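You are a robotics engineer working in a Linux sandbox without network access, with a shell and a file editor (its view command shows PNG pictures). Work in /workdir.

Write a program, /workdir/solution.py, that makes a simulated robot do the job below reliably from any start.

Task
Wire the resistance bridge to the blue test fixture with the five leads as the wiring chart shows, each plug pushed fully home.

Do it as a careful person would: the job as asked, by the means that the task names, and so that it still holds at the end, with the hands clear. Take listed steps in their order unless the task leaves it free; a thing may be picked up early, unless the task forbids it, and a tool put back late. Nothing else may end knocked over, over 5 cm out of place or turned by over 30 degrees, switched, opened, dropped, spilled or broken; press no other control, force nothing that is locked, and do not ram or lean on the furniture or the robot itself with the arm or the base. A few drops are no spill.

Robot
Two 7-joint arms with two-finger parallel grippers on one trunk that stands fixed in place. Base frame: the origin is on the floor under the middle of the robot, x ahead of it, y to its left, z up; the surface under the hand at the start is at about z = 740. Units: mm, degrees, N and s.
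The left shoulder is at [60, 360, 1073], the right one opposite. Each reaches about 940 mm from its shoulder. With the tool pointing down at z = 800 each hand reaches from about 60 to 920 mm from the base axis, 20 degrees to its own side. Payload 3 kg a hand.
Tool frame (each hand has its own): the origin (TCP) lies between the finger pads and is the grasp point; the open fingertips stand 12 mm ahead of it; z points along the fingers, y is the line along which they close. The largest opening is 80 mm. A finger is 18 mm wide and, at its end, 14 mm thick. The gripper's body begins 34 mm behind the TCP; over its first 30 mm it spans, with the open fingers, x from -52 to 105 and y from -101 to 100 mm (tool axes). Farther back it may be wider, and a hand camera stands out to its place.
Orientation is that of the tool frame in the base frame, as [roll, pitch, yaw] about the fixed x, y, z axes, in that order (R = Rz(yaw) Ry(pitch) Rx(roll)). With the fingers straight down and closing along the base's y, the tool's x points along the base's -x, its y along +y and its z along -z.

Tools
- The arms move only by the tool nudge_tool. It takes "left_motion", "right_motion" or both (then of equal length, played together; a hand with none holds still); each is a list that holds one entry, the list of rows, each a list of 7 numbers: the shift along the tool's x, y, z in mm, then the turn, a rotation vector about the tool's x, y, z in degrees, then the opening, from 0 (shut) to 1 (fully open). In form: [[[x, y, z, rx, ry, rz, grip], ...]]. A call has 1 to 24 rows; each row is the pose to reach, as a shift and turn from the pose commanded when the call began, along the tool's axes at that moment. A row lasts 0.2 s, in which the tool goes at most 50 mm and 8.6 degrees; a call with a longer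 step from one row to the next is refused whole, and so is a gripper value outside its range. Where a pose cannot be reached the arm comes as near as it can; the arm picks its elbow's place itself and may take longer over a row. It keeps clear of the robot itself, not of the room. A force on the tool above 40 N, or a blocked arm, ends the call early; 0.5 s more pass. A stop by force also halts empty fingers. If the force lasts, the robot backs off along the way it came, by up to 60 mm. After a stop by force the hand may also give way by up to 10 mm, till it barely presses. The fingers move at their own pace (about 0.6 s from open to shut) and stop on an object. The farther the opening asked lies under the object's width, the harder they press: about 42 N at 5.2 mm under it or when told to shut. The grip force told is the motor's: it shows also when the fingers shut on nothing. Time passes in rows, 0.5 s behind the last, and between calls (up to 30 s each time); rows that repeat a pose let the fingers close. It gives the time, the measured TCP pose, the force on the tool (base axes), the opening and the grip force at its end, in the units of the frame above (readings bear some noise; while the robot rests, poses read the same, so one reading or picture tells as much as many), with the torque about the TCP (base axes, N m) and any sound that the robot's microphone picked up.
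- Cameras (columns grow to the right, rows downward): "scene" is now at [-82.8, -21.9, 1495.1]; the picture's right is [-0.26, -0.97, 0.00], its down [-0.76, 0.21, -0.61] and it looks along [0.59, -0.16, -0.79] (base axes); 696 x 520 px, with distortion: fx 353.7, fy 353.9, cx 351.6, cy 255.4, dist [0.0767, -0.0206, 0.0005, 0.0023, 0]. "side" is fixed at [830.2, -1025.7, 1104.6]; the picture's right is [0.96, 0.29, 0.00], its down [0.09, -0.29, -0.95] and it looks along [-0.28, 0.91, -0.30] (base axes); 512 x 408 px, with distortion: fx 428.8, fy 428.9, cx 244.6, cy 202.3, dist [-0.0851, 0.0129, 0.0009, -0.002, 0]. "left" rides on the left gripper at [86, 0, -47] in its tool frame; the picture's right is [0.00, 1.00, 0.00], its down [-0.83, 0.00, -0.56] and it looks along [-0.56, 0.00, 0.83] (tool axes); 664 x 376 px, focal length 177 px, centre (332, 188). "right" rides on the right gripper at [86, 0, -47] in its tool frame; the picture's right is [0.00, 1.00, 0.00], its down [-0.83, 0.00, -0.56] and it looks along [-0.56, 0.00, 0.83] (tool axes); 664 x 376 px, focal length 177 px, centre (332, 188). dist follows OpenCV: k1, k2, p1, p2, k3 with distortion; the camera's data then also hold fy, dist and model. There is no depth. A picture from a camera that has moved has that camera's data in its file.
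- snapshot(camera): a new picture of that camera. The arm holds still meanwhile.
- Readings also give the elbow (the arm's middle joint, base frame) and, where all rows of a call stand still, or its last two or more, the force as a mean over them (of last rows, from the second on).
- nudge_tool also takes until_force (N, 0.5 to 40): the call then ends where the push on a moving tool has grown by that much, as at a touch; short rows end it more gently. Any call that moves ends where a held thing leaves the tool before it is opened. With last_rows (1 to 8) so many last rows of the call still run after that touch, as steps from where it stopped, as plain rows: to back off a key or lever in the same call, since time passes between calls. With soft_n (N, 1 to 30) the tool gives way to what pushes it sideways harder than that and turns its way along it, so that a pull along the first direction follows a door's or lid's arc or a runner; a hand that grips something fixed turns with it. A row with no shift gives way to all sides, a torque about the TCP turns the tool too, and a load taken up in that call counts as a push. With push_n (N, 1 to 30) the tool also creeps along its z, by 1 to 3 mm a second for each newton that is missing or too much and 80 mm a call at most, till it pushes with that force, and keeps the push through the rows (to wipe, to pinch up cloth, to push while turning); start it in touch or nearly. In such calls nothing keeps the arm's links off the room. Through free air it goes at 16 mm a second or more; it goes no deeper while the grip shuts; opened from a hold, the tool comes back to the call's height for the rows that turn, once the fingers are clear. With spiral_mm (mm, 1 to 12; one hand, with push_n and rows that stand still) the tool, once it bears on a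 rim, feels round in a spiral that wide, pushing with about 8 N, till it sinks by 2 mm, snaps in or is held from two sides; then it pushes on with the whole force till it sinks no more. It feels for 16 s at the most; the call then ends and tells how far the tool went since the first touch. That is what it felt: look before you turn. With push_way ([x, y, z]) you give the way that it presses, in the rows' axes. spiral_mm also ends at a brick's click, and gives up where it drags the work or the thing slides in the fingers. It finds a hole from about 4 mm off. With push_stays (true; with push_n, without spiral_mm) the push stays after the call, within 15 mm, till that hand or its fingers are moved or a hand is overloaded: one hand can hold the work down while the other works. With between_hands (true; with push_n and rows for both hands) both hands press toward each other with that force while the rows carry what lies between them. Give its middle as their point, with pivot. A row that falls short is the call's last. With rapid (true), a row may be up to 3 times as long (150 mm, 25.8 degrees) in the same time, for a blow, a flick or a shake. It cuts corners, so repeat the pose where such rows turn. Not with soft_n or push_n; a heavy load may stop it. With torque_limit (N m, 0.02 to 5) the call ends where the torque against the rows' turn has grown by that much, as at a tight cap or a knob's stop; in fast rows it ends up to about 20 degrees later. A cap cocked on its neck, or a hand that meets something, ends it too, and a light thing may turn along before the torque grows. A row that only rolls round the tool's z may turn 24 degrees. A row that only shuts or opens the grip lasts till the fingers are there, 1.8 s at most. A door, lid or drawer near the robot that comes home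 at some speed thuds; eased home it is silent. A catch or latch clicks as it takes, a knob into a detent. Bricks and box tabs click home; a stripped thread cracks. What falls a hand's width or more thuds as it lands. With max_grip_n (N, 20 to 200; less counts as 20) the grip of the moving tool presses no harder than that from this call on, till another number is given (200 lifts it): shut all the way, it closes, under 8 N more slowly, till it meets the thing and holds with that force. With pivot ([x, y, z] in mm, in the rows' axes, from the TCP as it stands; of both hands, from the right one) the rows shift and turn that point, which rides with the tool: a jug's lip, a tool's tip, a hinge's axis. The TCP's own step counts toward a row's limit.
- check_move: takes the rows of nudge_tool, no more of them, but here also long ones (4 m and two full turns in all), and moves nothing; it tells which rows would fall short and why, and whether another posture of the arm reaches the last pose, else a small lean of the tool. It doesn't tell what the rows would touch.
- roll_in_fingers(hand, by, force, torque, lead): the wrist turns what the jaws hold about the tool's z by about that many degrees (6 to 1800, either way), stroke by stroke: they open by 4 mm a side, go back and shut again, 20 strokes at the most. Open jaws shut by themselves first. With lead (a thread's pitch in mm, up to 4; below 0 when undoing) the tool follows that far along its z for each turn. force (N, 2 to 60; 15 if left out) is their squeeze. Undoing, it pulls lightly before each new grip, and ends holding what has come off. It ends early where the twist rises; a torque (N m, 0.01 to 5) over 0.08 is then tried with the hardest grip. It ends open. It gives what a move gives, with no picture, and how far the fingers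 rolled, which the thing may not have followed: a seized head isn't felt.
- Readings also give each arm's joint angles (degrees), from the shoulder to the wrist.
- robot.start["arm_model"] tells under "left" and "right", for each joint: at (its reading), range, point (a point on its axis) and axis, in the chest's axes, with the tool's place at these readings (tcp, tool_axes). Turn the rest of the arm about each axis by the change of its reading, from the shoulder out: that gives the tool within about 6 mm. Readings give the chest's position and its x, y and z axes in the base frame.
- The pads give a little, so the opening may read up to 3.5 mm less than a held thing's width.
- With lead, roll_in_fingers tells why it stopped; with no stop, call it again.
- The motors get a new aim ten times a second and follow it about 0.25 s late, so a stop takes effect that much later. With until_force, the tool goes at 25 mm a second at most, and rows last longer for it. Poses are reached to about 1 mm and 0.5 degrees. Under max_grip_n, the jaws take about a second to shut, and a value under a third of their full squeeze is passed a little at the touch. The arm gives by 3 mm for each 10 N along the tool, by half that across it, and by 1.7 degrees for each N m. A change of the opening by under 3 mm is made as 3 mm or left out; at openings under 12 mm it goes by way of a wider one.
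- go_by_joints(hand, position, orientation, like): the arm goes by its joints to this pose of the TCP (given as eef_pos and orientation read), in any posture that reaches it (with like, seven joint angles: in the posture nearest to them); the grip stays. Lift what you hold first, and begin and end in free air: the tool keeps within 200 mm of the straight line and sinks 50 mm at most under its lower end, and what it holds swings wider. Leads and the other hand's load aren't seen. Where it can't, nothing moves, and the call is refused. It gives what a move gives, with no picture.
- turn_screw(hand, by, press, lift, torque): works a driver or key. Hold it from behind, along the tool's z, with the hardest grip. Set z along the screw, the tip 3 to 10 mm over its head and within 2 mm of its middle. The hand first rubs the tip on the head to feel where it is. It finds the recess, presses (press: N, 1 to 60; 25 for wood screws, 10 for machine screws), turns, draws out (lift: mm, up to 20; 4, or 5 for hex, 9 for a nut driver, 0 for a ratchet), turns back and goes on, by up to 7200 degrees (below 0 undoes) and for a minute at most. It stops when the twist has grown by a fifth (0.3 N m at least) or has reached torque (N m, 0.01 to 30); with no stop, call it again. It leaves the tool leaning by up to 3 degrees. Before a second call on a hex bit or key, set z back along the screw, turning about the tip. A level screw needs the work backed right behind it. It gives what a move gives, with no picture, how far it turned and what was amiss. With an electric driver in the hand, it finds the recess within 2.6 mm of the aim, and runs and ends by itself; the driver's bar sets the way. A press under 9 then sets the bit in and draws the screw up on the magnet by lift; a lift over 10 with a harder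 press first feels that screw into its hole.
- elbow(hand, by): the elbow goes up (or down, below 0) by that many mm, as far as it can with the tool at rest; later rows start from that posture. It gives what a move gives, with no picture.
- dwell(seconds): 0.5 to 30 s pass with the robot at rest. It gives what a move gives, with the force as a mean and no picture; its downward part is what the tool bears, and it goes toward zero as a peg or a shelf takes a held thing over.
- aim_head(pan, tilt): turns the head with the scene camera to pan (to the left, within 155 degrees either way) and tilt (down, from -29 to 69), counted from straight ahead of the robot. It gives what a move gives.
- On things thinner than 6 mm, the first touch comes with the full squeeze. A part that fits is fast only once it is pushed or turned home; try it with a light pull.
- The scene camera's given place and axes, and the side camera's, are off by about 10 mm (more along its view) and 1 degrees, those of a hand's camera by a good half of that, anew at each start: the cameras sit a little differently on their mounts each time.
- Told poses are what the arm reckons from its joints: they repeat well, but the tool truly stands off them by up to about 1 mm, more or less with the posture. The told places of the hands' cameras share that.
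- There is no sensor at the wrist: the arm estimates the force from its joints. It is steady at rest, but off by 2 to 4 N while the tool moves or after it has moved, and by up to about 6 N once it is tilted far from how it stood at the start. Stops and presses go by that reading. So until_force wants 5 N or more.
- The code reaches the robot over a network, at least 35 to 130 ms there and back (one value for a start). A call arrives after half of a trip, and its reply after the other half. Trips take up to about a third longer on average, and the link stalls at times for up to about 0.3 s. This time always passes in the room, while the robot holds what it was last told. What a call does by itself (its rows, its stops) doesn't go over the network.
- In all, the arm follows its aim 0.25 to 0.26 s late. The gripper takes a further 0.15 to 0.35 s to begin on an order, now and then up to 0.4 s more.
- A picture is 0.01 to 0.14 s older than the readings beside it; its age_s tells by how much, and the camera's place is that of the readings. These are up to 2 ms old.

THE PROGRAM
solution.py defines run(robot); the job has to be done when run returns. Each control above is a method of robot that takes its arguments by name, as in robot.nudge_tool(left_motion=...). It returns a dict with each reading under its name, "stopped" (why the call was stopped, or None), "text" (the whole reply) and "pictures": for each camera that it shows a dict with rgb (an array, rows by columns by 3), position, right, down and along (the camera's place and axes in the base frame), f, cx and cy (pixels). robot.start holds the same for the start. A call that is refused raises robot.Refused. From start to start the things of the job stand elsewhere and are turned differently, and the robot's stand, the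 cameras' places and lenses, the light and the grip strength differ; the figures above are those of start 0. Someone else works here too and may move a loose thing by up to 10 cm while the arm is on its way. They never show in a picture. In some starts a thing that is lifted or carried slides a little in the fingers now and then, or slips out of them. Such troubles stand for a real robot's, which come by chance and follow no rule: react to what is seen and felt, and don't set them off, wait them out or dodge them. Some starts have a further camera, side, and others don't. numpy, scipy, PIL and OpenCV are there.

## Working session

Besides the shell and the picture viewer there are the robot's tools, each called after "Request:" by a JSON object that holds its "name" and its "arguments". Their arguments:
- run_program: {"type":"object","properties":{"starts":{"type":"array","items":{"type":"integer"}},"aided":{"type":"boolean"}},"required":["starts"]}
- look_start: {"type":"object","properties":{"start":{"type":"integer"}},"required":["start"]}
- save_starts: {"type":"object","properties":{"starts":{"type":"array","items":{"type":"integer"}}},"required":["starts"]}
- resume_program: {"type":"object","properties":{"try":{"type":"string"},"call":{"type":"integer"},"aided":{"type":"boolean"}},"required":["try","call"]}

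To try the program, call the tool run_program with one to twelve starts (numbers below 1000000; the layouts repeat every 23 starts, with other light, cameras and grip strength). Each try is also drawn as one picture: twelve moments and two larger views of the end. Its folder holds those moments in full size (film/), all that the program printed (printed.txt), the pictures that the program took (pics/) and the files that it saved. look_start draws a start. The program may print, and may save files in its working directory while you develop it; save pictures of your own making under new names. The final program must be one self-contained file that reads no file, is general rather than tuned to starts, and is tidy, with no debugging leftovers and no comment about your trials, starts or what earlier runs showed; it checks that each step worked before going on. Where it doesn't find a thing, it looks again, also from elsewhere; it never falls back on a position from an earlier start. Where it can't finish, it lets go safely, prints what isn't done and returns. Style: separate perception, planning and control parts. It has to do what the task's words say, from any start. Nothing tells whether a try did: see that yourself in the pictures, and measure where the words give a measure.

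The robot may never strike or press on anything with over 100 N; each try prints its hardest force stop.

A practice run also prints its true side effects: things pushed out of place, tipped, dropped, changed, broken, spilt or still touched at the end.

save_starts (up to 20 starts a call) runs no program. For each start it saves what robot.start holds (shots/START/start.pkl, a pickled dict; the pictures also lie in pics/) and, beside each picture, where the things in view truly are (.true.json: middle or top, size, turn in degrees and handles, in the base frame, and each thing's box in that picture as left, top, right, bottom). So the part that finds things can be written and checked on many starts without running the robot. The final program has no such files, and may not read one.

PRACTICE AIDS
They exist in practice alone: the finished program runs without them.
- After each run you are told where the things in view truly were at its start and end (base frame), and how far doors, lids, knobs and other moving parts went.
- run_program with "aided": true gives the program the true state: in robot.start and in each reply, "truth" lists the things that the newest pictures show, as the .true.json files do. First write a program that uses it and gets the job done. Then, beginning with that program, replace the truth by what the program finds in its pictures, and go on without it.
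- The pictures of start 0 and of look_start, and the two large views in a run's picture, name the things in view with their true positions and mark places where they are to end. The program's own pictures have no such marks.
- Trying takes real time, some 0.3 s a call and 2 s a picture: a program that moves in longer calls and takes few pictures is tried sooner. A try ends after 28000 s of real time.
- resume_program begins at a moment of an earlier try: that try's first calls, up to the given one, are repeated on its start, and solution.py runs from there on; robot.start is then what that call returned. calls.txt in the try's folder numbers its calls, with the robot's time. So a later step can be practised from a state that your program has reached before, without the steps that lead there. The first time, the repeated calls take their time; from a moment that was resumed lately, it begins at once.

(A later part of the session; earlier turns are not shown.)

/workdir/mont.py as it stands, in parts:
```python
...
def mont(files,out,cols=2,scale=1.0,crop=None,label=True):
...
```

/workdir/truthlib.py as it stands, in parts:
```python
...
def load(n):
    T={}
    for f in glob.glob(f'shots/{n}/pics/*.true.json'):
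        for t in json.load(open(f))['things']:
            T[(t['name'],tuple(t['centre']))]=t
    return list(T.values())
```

Request:
{"name": "run_program", "arguments": {"starts": [17,13,9,20], "aided": true}}

```text
start 17: the program ran to its end; ended at 32 s after 33 calls; force stops 0; side effects: none; picture: runs/007_start17/film.png
truly, at the start (base frame, mm): blue test lead middle [590.0, -299.0, 744.0]; blue banana plug middle [402.0, -142.0, 746.0], turned 29.0 degrees; blue banana plug middle [799.0, -436.0, 746.0], turned 43.0 degrees; red test lead middle [556.0, -251.0, 742.0]; red banana plug middle [379.0, -65.0, 746.0], turned 41.0 degrees; red banana plug middle [726.0, -442.0, 746.0], turned 43.0 degrees; black test lead middle [563.0, -191.0, 742.0]; black banana plug middle [381.0, -9.0, 746.0], turned 45.0 degrees; black banana plug middle [745.0, -371.0, 746.0], turned 46.0 degrees; yellow test lead middle [582.0, -147.0, 742.0]; yellow banana plug middle [391.0, 25.0, 746.0], turned 48.0 degrees; yellow banana plug middle [772.0, -318.0, 746.0], turned 48.0 degrees; green test lead middle [662.0, -71.0, 742.0]; green banana plug middle [509.0, 135.0, 747.0], turned 37.0 degrees; green banana plug middle [814.0, -277.0, 746.0], turned 37.0 degrees; resistance bridge middle [643.0, 47.0, 792.0], turned -45.0 degrees
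truly, at the end (base frame, mm): blue test lead middle [590.0, -299.0, 744.0]; blue banana plug middle [402.0, -142.0, 746.0], turned 29.0 degrees; blue banana plug middle [799.0, -436.0, 746.0], turned 43.0 degrees; red test lead middle [556.0, -251.0, 742.0]; red banana plug middle [379.0, -65.0, 746.0], turned 41.0 degrees; red banana plug middle [726.0, -442.0, 746.0], turned 43.0 degrees; black test lead middle [563.0, -191.0, 742.0]; black banana plug middle [381.0, -9.0, 746.0], turned 45.0 degrees; black banana plug middle [745.0, -371.0, 746.0], turned 46.0 degrees; yellow test lead middle [582.0, -147.0, 742.0]; yellow banana plug middle [391.0, 25.0, 746.0], turned 48.0 degrees; yellow banana plug middle [772.0, -318.0, 746.0], turned 48.0 degrees; green test lead middle [662.0, -71.0, 742.0]; green banana plug middle [509.0, 135.0, 747.0], turned 37.0 degrees; green banana plug middle [814.0, -277.0, 746.0], turned 37.0 degrees; resistance bridge middle [643.0, 47.0, 792.0], turned -45.0 degrees

start 13: the program ran to its end; ended at 30 s after 33 calls; force stops 0; side effects: none; picture: runs/007_start13/film.png
truly, at the start (base frame, mm): blue test lead middle [485.0, -138.0, 742.0]; blue banana plug middle [309.0, 49.0, 746.0], turned 43.0 degrees; blue banana plug middle [661.0, -324.0, 746.0], turned 43.0 degrees; red test lead middle [518.0, -111.0, 742.0]; red banana plug middle [340.0, 74.0, 746.0], turned 44.0 degrees; red banana plug middle [696.0, -295.0, 746.0], turned 44.0 degrees; black test lead middle [554.0, -93.0, 742.0]; black banana plug middle [377.0, 93.0, 746.0], turned 44.0 degrees; black banana plug middle [732.0, -278.0, 746.0], turned 44.0 degrees; yellow test lead middle [578.0, -59.0, 742.0]; yellow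 banana plug middle [396.0, 123.0, 746.0], turned 45.0 degrees; yellow banana plug middle [759.0, -240.0, 746.0], turned 45.0 degrees; green test lead middle [671.0, -21.0, 742.0]; green banana plug middle [472.0, 141.0, 746.0], turned 51.0 degrees; green banana plug middle [869.0, -184.0, 746.0], turned 51.0 degrees; resistance bridge middle [608.0, 153.0, 792.0], turned -45.0 degrees
truly, at the end (base frame, mm): blue test lead middle [485.0, -138.0, 742.0]; blue banana plug middle [309.0, 49.0, 746.0], turned 43.0 degrees; blue banana plug middle [661.0, -324.0, 746.0], turned 43.0 degrees; red test lead middle [518.0, -111.0, 742.0]; red banana plug middle [340.0, 74.0, 746.0], turned 44.0 degrees; red banana plug middle [696.0, -295.0, 746.0], turned 44.0 degrees; black test lead middle [554.0, -93.0, 742.0]; black banana plug middle [377.0, 93.0, 746.0], turned 44.0 degrees; black banana plug middle [732.0, -278.0, 746.0], turned 44.0 degrees; yellow test lead middle [578.0, -59.0, 742.0]; yellow banana plug middle [396.0, 123.0, 746.0], turned 45.0 degrees; yellow banana plug middle [759.0, -240.0, 746.0], turned 45.0 degrees; green test lead middle [671.0, -21.0, 742.0]; green banana plug middle [472.0, 141.0, 746.0], turned 51.0 degrees; green banana plug middle [869.0, -184.0, 746.0], turned 51.0 degrees; resistance bridge middle [608.0, 153.0, 792.0], turned -45.0 degrees

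start 9: the program ran to its end; ended at 32 s after 33 calls; force stops 0; side effects: none; picture: runs/007_start9/film.png
truly, at the start (base frame, mm): blue test lead middle [565.0, -228.0, 742.0]; blue banana plug middle [380.0, -50.0, 746.0], turned 46.0 degrees; blue banana plug middle [750.0, -406.0, 746.0], turned 46.0 degrees; red test lead middle [570.0, -166.0, 742.0]; red banana plug middle [394.0, 21.0, 746.0], turned 43.0 degrees; red banana plug middle [746.0, -352.0, 746.0], turned 43.0 degrees; black test lead middle [712.0, -186.0, 742.0]; black banana plug middle [599.0, 42.0, 746.0], turned 28.0 degrees; black banana plug middle [846.0, -402.0, 746.0], turned 30.0 degrees; yellow test lead middle [609.0, -125.0, 743.0]; yellow banana plug middle [424.0, 52.0, 746.0], turned 47.0 degrees; yellow banana plug middle [798.0, -298.0, 747.0], turned 51.0 degrees; green test lead middle [657.0, -86.0, 743.0]; green banana plug middle [481.0, 98.0, 747.0], turned 41.0 degrees; green banana plug middle [825.0, -278.0, 747.0], turned 34.0 degrees; resistance bridge middle [679.0, 82.0, 792.0], turned -45.0 degrees
truly, at the end (base frame, mm): blue test lead middle [565.0, -228.0, 742.0]; blue banana plug middle [380.0, -50.0, 746.0], turned 46.0 degrees; blue banana plug middle [750.0, -406.0, 746.0], turned 46.0 degrees; red test lead middle [570.0, -166.0, 742.0]; red banana plug middle [394.0, 21.0, 746.0], turned 43.0 degrees; red banana plug middle [746.0, -352.0, 746.0], turned 43.0 degrees; black test lead middle [712.0, -186.0, 742.0]; black banana plug middle [599.0, 42.0, 746.0], turned 28.0 degrees; black banana plug middle [846.0, -402.0, 746.0], turned 30.0 degrees; yellow test lead middle [609.0, -125.0, 743.0]; yellow banana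 plug middle [424.0, 52.0, 746.0], turned 47.0 degrees; yellow banana plug middle [798.0, -298.0, 747.0], turned 51.0 degrees; green test lead middle [657.0, -86.0, 743.0]; green banana plug middle [481.0, 98.0, 747.0], turned 41.0 degrees; green banana plug middle [825.0, -278.0, 747.0], turned 34.0 degrees; resistance bridge middle [679.0, 82.0, 792.0], turned -45.0 degrees

start 20: the program ran to its end; ended at 34 s after 33 calls; force stops 0; side effects: none; picture: runs/007_start20/film.png
truly, at the start (base frame, mm): blue test lead middle [479.0, -191.0, 742.0]; blue banana plug middle [297.0, -11.0, 746.0], turned 45.0 degrees; blue banana plug middle [662.0, -371.0, 746.0], turned 45.0 degrees; red test lead middle [528.0, -194.0, 742.0]; red banana plug middle [347.0, -13.0, 746.0], turned 45.0 degrees; red banana plug middle [709.0, -376.0, 746.0], turned 45.0 degrees; black test lead middle [532.0, -151.0, 742.0]; black banana plug middle [348.0, 27.0, 746.0], turned 46.0 degrees; black banana plug middle [715.0, -330.0, 746.0], turned 46.0 degrees; yellow test lead middle [669.0, -137.0, 743.0]; yellow banana plug middle [452.0, 0.0, 747.0], turned 61.0 degrees; yellow banana plug middle [882.0, -280.0, 746.0], turned 56.0 degrees; green test lead middle [570.0, -87.0, 742.0]; green banana plug middle [383.0, 88.0, 746.0], turned 47.0 degrees; green banana plug middle [757.0, -262.0, 746.0], turned 47.0 degrees; resistance bridge middle [608.0, 82.0, 792.0], turned -45.0 degrees
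truly, at the end (base frame, mm): blue test lead middle [479.0, -191.0, 742.0]; blue banana plug middle [297.0, -11.0, 746.0], turned 45.0 degrees; blue banana plug middle [662.0, -371.0, 746.0], turned 45.0 degrees; red test lead middle [528.0, -194.0, 742.0]; red banana plug middle [347.0, -13.0, 746.0], turned 45.0 degrees; red banana plug middle [709.0, -376.0, 746.0], turned 45.0 degrees; black test lead middle [532.0, -151.0, 742.0]; black banana plug middle [348.0, 27.0, 746.0], turned 46.0 degrees; black banana plug middle [715.0, -330.0, 746.0], turned 46.0 degrees; yellow test lead middle [669.0, -137.0, 743.0]; yellow banana plug middle [452.0, 0.0, 747.0], turned 61.0 degrees; yellow banana plug middle [882.0, -280.0, 746.0], turned 56.0 degrees; green test lead middle [570.0, -87.0, 742.0]; green banana plug middle [383.0, 88.0, 746.0], turned 47.0 degrees; green banana plug middle [757.0, -262.0, 746.0], turned 47.0 degrees; resistance bridge middle [608.0, 82.0, 792.0], turned -45.0 degrees
```

```bash
cd /workdir; cat > views.py <<'E'
import pickle,glob,cv2,numpy as np
def views(n):
    f=sorted(glob.glob(f'runs/00[789]_start{n}/views.pkl'))[-1]
    return {v['name']:v for v in pickle.load(open(f,'rb'))}
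E
python3 -c "
from views import *;from mont import mont
V=views(17)
mont([V[k]['pic']['rgb'][::-1,::-1,::-1].copy() for k in ('find','chart','over','c1','c2','t0')]+[views(13)['c7']['pic']['rgb'][::-1,::-1,::-1].copy(),views(9)['t0']['pic']['rgb'][::-1,::-1,::-1].copy(),views(20)['t2']['pic']['rgb'][::-1,::-1,::-1].copy()],'v/a.png',3,1)"
```

```text
(no output)
```

View /workdir/v/a.png

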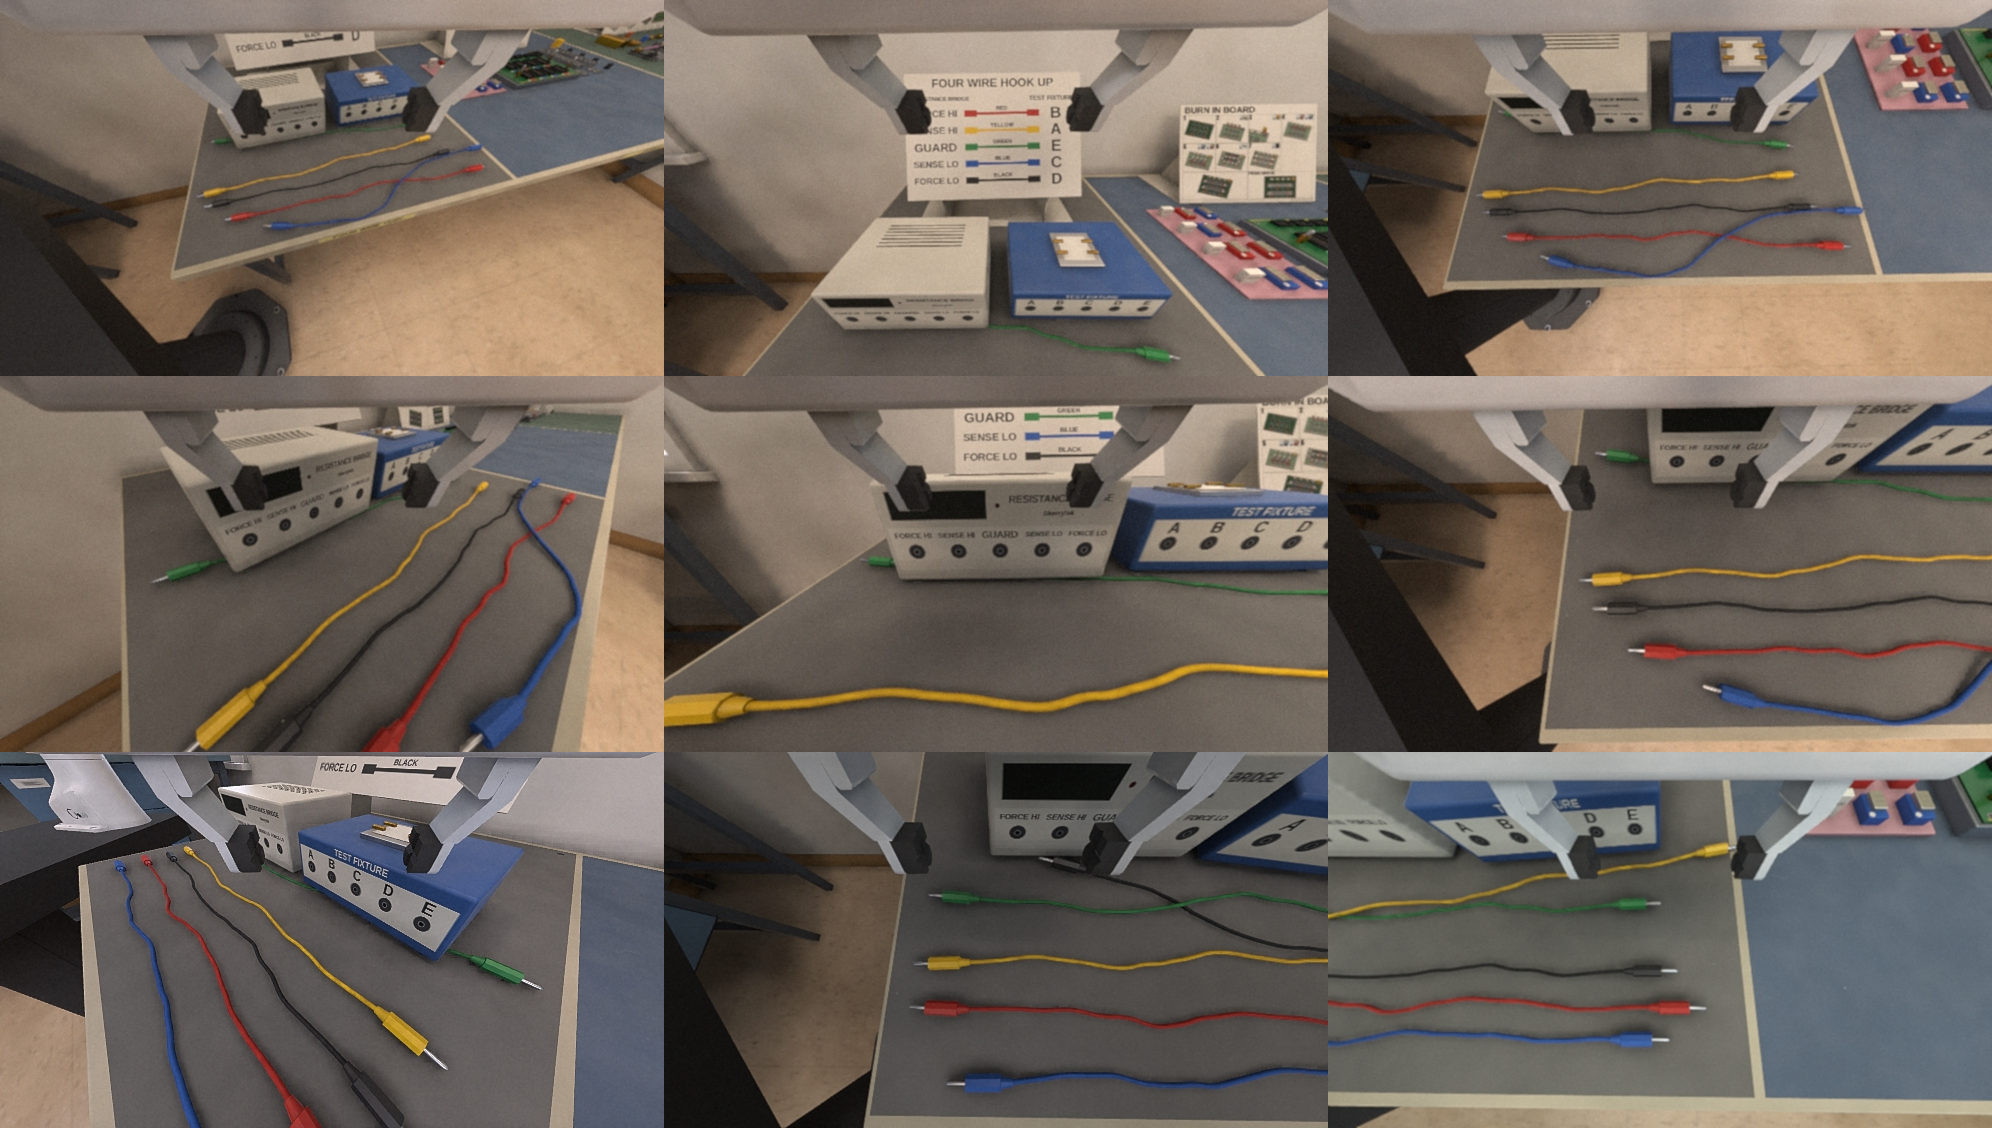

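```bash
cd /workdir && ls && cat base.py aid.py e5.py && cat views.py mont.py truthlib.py
```

```text
aid.py
base.py
e1.py
e2.py
e3.py
e4.py
e5.py
kin.py
mont.py
pics
runs
shots
solution.py
start0
t1.py
t2.py
truthlib.py
v
views.py
import numpy as np, cv2, time, pickle, os
from scipy.spatial.transform import Rotation as Rot
EZ=np.array([0,0,1.])
def unit(v): v=np.asarray(v,float); return v/np.linalg.norm(v)
def head(deg): return np.array([np.cos(np.radians(deg)),np.sin(np.radians(deg)),0])
def oriA(hd,tilt):
    d=head(hd); t=np.radians(tilt)
    z=d*np.sin(t)-EZ*np.cos(t); x=d*np.cos(t)+EZ*np.sin(t)
    return np.column_stack([x,np.cross(z,x),z])
def oriB(hd,tilt): return oriA(hd+180,-tilt)
class Bot:
    def __init__(s,robot): s.r=robot; s.last=robot.start; s.grip={'left':1.,'right':1.}; s.log=[]
    def pose(s,h): return np.array(s.last[h+'_eef_pos'],float),Rot.from_euler('xyz',s.last[h+'_orientation'],degrees=True).as_matrix()
    def call(s,name,**kw):
        t=time.time(); r=getattr(s.r,name)(**kw)
        if 'left_eef_pos' in r: s.last=r
        print('#',name,{k:v for k,v in kw.items() if 'motion' not in k},'wall %.1f'%(time.time()-t),'t',r.get('time_s'),'stopped',r.get('stopped'),'pics',list(r.get('pictures',{})))
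        return r
    def move(s,h,p,R=None,grip=None,step=45,turn=8,hold=0,**kw):
        if grip is not None: s.grip[h]=grip
        for _ in range(6):
            p0,R0=s.pose(h)
            if R is None: R=R0
            d=R0.T@(np.asarray(p,float)-p0); w=np.degrees(Rot.from_matrix(R0.T@R).as_rotvec())
            n=max(1,int(np.ceil(max(np.linalg.norm(d)/step,np.linalg.norm(w)/turn))))
            rows=[[*map(float,d*k/n),*map(float,w*k/n),s.grip[h]] for k in range(1,min(n,24)+1)]
            rows=(rows+[rows[-1]]*hold)[:24]
            r=s.call('nudge_tool',**{h+'_motion':[rows]},**kw)
            if n<=24 or r['stopped']: break
        p1,R1=s.pose(h)
        print('   ',h,'err',np.round(p1-p,1),'ang %.1f'%np.degrees(Rot.from_matrix(R1.T@R).magnitude()),'q',r[h+'_joint angles'],'F',r[h+'_ft_force'],'w',r[h+'_width'])
        return r
    def joints(s,h,p,R,like=None):
        kw=dict(hand=h,position=[float(x) for x in p],orientation=[float(x) for x in Rot.from_matrix(R).as_euler('xyz',degrees=True)])
        if like is not None: kw['like']=[float(x) for x in like]
        r=s.call('go_by_joints',**kw)
        print('   q',r[h+'_joint angles'])
        return r
    def snap(s,c,name):
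        r=s.call('snapshot',camera=c)
        pic=r['pictures'][c]
        pickle.dump({k:v for k,v in r.items()},open(name+'.pkl','wb'))
        return pic
U=head(-45);V=head(45)
def truth(r):
    T=r['truth']; return T['things'] if isinstance(T,dict) else T
class Aid:
    def __init__(s,b):
        s.b=b; br=[t for t in truth(b.r.start) if t['name']=='resistance bridge'][0]
        s.o=np.array([*br['centre'][:2],740.])-75*V
    def W(s,u,v,z): return s.o+u*U+v*V+z*EZ
    def uv(s,p): d=np.asarray(p,float)-s.o; return np.round([d@U,d@V,d[2]],1)
    def plugs(s,col,cam='scene'):
        T=truth(s.b.r.snapshot(camera=cam))
        P=[t for t in T if t['name']==col+' banana plug']
        L=[t for t in T if t['name']==col+' test lead']
        out=[]
        for t in P:
            c=np.array(t['centre']); hd=t['yaw']+90
            if L:
                e=min(np.array(L[0]['corners']),key=lambda e:np.linalg.norm(e-c))
                if head(hd)@(c-e)<0: hd+=180
            out.append((c,(hd+180)%360-180,t['tilt']))
        out.sort(key=lambda a:a[0]@U)
        print('   truth',col,[(s.uv(c).tolist(),h,t) for c,h,t in out])
        return out
CR=np.column_stack([[0,1,0],[-0.8271,0,-0.5621],[-0.5621,0,0.8271]]); CP=np.array([86,0,-47.])
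def run(robot):
    import io,contextlib
    with contextlib.redirect_stdout(io.StringIO()) as f:
        go(robot)
    open('log.txt','w').write(f.getvalue())
def go(robot):
    b=Bot(robot); a=Aid(b); H='right'
    out=[]
    def snap(name,c=H):
        r=robot.snapshot(camera=c); out.append(dict(name=name,pic=r['pictures'][c],truth=truth(r),last={k:v for k,v in b.last.items() if k not in('pictures','truth')}))
    def cam(name,u,v,z,hd,th,roll=0,**k):
        R=oriB(45+hd,th); R=Rot.from_rotvec(head(45+hd)*np.radians(roll)).as_matrix()@R
        b.move(H,a.W(u,v,z)-R@CP,R,**k); snap(name)
    b.move('left',[330,380,1120])
    b.move(H,[420,-250,1000],oriB(30,0)); snap('find'); snap('scene','scene')
    cam('chart',130,-120,330,0,25)
    cam('over',130,-190,300,0,-20)
    cam('c0',130,-170,170,0,10)
    cam('c1',-110,-170,150,-40,10)
    cam('c2',0,-160,110,0,27)
    cam('c3',130,-160,150,45,10)
    cam('c4',130,-130,190,0,-20)
    cam('c5',140,-170,140,-40,10)
    cam('c6',255,-160,110,0,15)
    snap('f80'); 
    cam('f24',255,-160,110,0,15,grip=.3,hold=4)
    cam('c7',370,-160,150,45,10,grip=1,hold=3)
    cam('t2',380,-150,190,0,-20)
    cam('t1',130,-150,190,0,-20)
    cam('t0',-100,-150,190,0,-20)
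    pickle.dump(out,open('views.pkl','wb'))
import pickle,glob,cv2,numpy as np
def views(n):
    f=sorted(glob.glob(f'runs/00[789]_start{n}/views.pkl'))[-1]
    return {v['name']:v for v in pickle.load(open(f,'rb'))}
import sys,cv2,numpy as np
def mont(files,out,cols=2,scale=1.0,crop=None,label=True):
    ims=[]
    for f in files:
        i=cv2.imread(f) if isinstance(f,str) else f
        if crop: i=i[crop[1]:crop[3],crop[0]:crop[2]]
        i=cv2.resize(i,None,fx=scale,fy=scale,interpolation=cv2.INTER_CUBIC if scale>1 else cv2.INTER_AREA)
        if label and isinstance(f,str): cv2.putText(i,f.split('/')[-1][:-4],(4,14),0,.45,(0,255,255),1)
        ims.append(i)
    H=max(i.shape[0] for i in ims);W=max(i.shape[1] for i in ims)
    rows=(len(ims)+cols-1)//cols
    o=np.zeros((rows*H,cols*W,3),np.uint8)
    for k,i in enumerate(ims): o[k//cols*H:k//cols*H+i.shape[0],k%cols*W:k%cols*W+i.shape[1]]=i
    cv2.imwrite(out,o)
if __name__=='__main__':
    mont(sys.argv[4:],sys.argv[1],int(sys.argv[2]),float(sys.argv[3]))
import json,glob,numpy as np
def load(n):
    T={}
    for f in glob.glob(f'shots/{n}/pics/*.true.json'):
        for t in json.load(open(f))['things']:
            T[(t['name'],tuple(t['centre']))]=t
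    return list(T.values())
```

```bash
cd /workdir && cat t1.py kin.py && ls runs runs/007_start17 && cat e4.py
```

```text
import json,cv2,numpy as np
from scipy import ndimage as ni
from scipy.optimize import least_squares
from scipy.spatial.transform import Rotation as Rot
P='runs/003_start0/pics/'
U=np.array([.70711,-.70711,0]);V=np.array([.70711,.70711,0]);EZ=np.array([0,0,1.])
o=np.array([608,11,740.])-75*V
def blobs(img):
    g=cv2.cvtColor(img,cv2.COLOR_BGR2GRAY).astype(np.float32)
    g=cv2.resize(g,None,fx=4,fy=4,interpolation=cv2.INTER_CUBIC)
    bg=cv2.morphologyEx(g,cv2.MORPH_CLOSE,np.ones((101,101)))
    m=ni.binary_fill_holes(g<0.62*bg)
    m=(g<0.66*bg).astype(np.uint8)
    cs,_=cv2.findContours(m,cv2.RETR_LIST,cv2.CHAIN_APPROX_NONE)
    out=[]
    for c in cs:
        if len(c)<50: continue
        a=cv2.contourArea(c,True)
        e=cv2.fitEllipse(c)
        A=np.pi*e[1][0]*e[1][1]/4+1e-6
        if a<0 and abs(abs(a)/A-1)<.015 and e[1][0]/e[1][1]>.4: out.append(((np.array(e[0])+.5)/4-.5,np.array(e[1])/4))
    return out
obs=[]
for n in ['004','006','008','011','013','018']:
    c=json.load(open(P+n+'_right.json')); img=cv2.imread(P+n+'_right.png')
    R=np.column_stack([c['right'],c['down'],c['along']]);p=np.array(c['position'])
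    for px,ax in blobs(img):
        d=R@np.array([(px[0]-332)/177.2,(px[1]-188)/177.2,1])
        t=((o-p)@V)/(d@V); X=p+t*d-o
        if 30<X[2]<55: 
            print(n,np.round(px,2),np.round(ax,1),np.round([X@U,X[2]],1),'dia %.1f'%(ax[1]*t/177.2))
            obs.append((n,R,p,px,X@U))
ids=lambda u:int(np.round(u/42))+2 if u<110 else 5+int(np.round((u-170)/43))
def res(x):
    dR=Rot.from_rotvec(x[:3]/100).as_matrix();dp=x[3:6];S=x[6:].reshape(-1,3);r=[]
    for n,R,p,px,u in obs:
        k=ids(u); X=o+S[k,0]*U+S[k,1]*V+S[k,2]*EZ
        q=(R@dR).T@(X-p-R@dp); r+=list(q[:2]/q[2]*177.2+[331.5,187.5]-px)
    return np.r_[r,x[:3]*.1,x[3:6]*.02]
x0=np.r_[np.zeros(6),np.array([[(k-2)*38 if k<5 else 160+(k-5)*38,0,30] for k in range(10)]).ravel()]
s=least_squares(res,x0,loss='soft_l1',f_scale=.3)
print(np.degrees(s.x[:3]/100),s.x[3:6]);print(np.round(s.x[6:].reshape(-1,3),2));print(np.round(s.fun,2))
import numpy as np,pickle
from scipy.spatial.transform import Rotation as Rot
from base import *
class Kin:
    def __init__(s,start,h):
        m=start['arm_model'][h]; c=np.array(start['chest position'])
        s.at=np.array(m['at']);s.rng=np.array(m['range']);s.pt=np.array(m['point'])+c;s.ax=np.array(m['axis']);s.ax/=np.linalg.norm(s.ax,axis=1)[:,None]
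        s.tcp=np.array(m['tcp'])+c;s.R=np.array(m['tool_axes']).T
    def fk(s,q):
        R=np.eye(3);t=np.zeros(3);P=[];A=[]
        Rs=Rot.from_rotvec(s.ax*np.radians(q-s.at)[:,None]).as_matrix()
        for k in range(7):
            P.append(R@s.pt[k]+t);A.append(R@s.ax[k])
            t=t+R@(s.pt[k]-Rs[k]@s.pt[k]);R=R@Rs[k]
        return R@s.tcp+t,R@s.R,np.array(P),np.array(A)
    def ik(s,p,R,q0,margin=3,it=80):
        q=np.array(q0,float);mid=s.rng.mean(1);half=(s.rng[:,1]-s.rng[:,0])/2
        for i in range(it):
            x,Rx,P,A=s.fk(q)
            e=np.r_[(p-x)/300,Rot.from_matrix(R@Rx.T).as_rotvec()]
            J=np.vstack([np.cross(A,x-P).T/300,A.T])
            Ji=J.T@np.linalg.inv(J@J.T+1e-3*np.eye(6))
            g=-((q-mid)/half)**7*.3*(i<it-15)
            dq=np.degrees(Ji@e+(np.eye(7)-Ji@J)@g)
            q=np.clip(q+dq*min(1,15/np.abs(dq).max()),s.rng[:,0]+margin,s.rng[:,1]-margin)
        return q,np.linalg.norm(e[:3])*300,np.degrees(np.linalg.norm(e[3:])),P
if __name__=='__main__':
    from truthlib import load
    U=head(-45);V=head(45)
    np.set_printoptions(precision=0,suppress=True,linewidth=150)
    for n in (0,6,14,22):
        st=pickle.load(open(f'shots/{n}/start.pkl','rb'))
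        b=[t for t in load(n) if t['name']=='resistance bridge'][0]['centre']
        o=np.array([*b[:2],740.])-75*V
        for h,q0,cases in (('right',[20,20,0,120,0,40,-190],[(-84,-20,50,0),(84,-20,50,0),(170,-20,50,12),(336,-20,50,12),(336,-20,50,-12),(470,-100,15,-90),(350,-240,15,-90)]),
                           ('right',[20,20,0,120,0,40,110],[(-84,-20,50,0),(84,-20,50,0),(-160,-100,15,90),(-40,-240,15,90),(-160,-240,15,90)]),
                           ('left',[40,20,0,100,0,70,-60],[(-84,-20,50,0),(84,-20,50,0),(170,-20,50,0),(-160,-100,15,90),(-40,-240,15,90),(-160,-240,15,90)])):
            K=Kin(st,h)
            for u,v,z,hd in cases:
                q,ep,er,P=K.ik(o+u*U+v*V+z*EZ,oriA(45+hd,38),q0)
                print(n,h,(u,v,z,hd),q,'err %.0f %.0f'%(ep,er),'elbow',P[3])
runs:
003_start0
004_start0
005_start0
006_start0
007_start13
007_start17
007_start20
007_start9

runs/007_start17:
calls.txt
film
film.png
log.txt
pics
printed.txt
solution.py
views.pkl
def run(robot):
    b=Bot(robot); a=Aid(b); H='right'
    b.move('left',[350,330,1100])
    b.move(H,a.W(130,-150,250),oriB(45,0))
    c,hd,_=a.plugs('blue',H)[0]
    th=27; R=oriB(hd,th); d=head(hd)
    g=c-7*d; g[2]=740+14.5
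    b.move(H,g+60*EZ,R,grip=.3); b.snap(H,'p0')
    b.move(H,g,R,step=20); b.snap(H,'p1')
    r=b.move(H,g,R,grip=0,hold=5); a.plugs('blue',H); print(a.uv(b.pose(H)[0]))
    b.move(H,g+60*EZ,R,step=20); a.plugs('blue',H); print(a.uv(b.pose(H)[0]))
    S=a.W(42,0,40); hd=45; d=head(hd); R=oriB(hd,th)
    tip=7+28.5
    b.move(H,S-d*(tip+40)+EZ*40,R,step=20,turn=5); a.plugs('blue',H); print(a.uv(b.pose(H)[0])); b.snap('side','s0')
    for du,dz in ((6,0),(4,0),(0,4),(3,0),(0,-3),(2,0)):
        off=du*U+(8+dz)*EZ
        b.move(H,S-d*(tip+6)+off,R,step=20);b.move(H,S-d*(tip+6)+off,R,step=20); a.plugs('blue',H); print(a.uv(b.pose(H)[0]))
        r=b.move(H,S-d*(tip-24)+off,R,step=2,until_force=15); print('TRY',du,dz,r.get('heard'),r['stopped']); a.plugs('blue',H); print(a.uv(b.pose(H)[0]))
        if a.uv(b.pose(H)[0])[1]>-28: break
    p,R=b.pose(H)
    r=b.move(H,p+14*d,R,step=1,until_force=30); print(r.get('heard'),r['stopped']); a.plugs('blue',H); print(a.uv(b.pose(H)[0])); b.snap('side','s1')
    p,R=b.pose(H)
    b.move(H,p,R,grip=.3,hold=4); b.move(H,p+60*EZ-20*d,R,step=20); a.plugs('blue',H)
    b.move(H,a.W(130,-100,200),oriB(45,-25),grip=0); a.plugs('blue',H); b.snap('side','s3')
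    R=oriB(45,35)
    for u in (-20,232):
        b.move(H,a.W(u,-30,150),R); b.move(H,a.W(u,-25,55),R)
        for k in range(8):
            p,_=b.pose(H)
            r=b.move(H,p+6*d,R,step=1,hold=2); print('PUSH',a.uv(b.pose(H)[0]))
            if r['stopped']: break
        b.move(H,a.W(u,-40,55),R);b.move(H,a.W(u,-40,150),R)
    b.move(H,a.W(130,-100,200),oriB(45,-25),grip=1); a.plugs('blue',H); b.snap('side','s3')
```

```bash
cd /workdir && cat > t3.py <<'E'
from views import views
from mont import mont
import cv2,sys
n=int(sys.argv[1]); V=views(n)
ims=[]
for k in sys.argv[2:]:
    i=cv2.cvtColor(V[k]['pic']['rgb'],cv2.COLOR_RGB2BGR).copy(); cv2.putText(i,k,(4,14),0,.5,(0,255,255),1); ims.append(i)
mont(ims,'v/a.png',2,1.0)
E
python t3.py 17 find chart over c0 c2 c6 t2 t1 t0 c1; cat runs/007_start17/printed.txt | head -50
```

```text
(no output)
```

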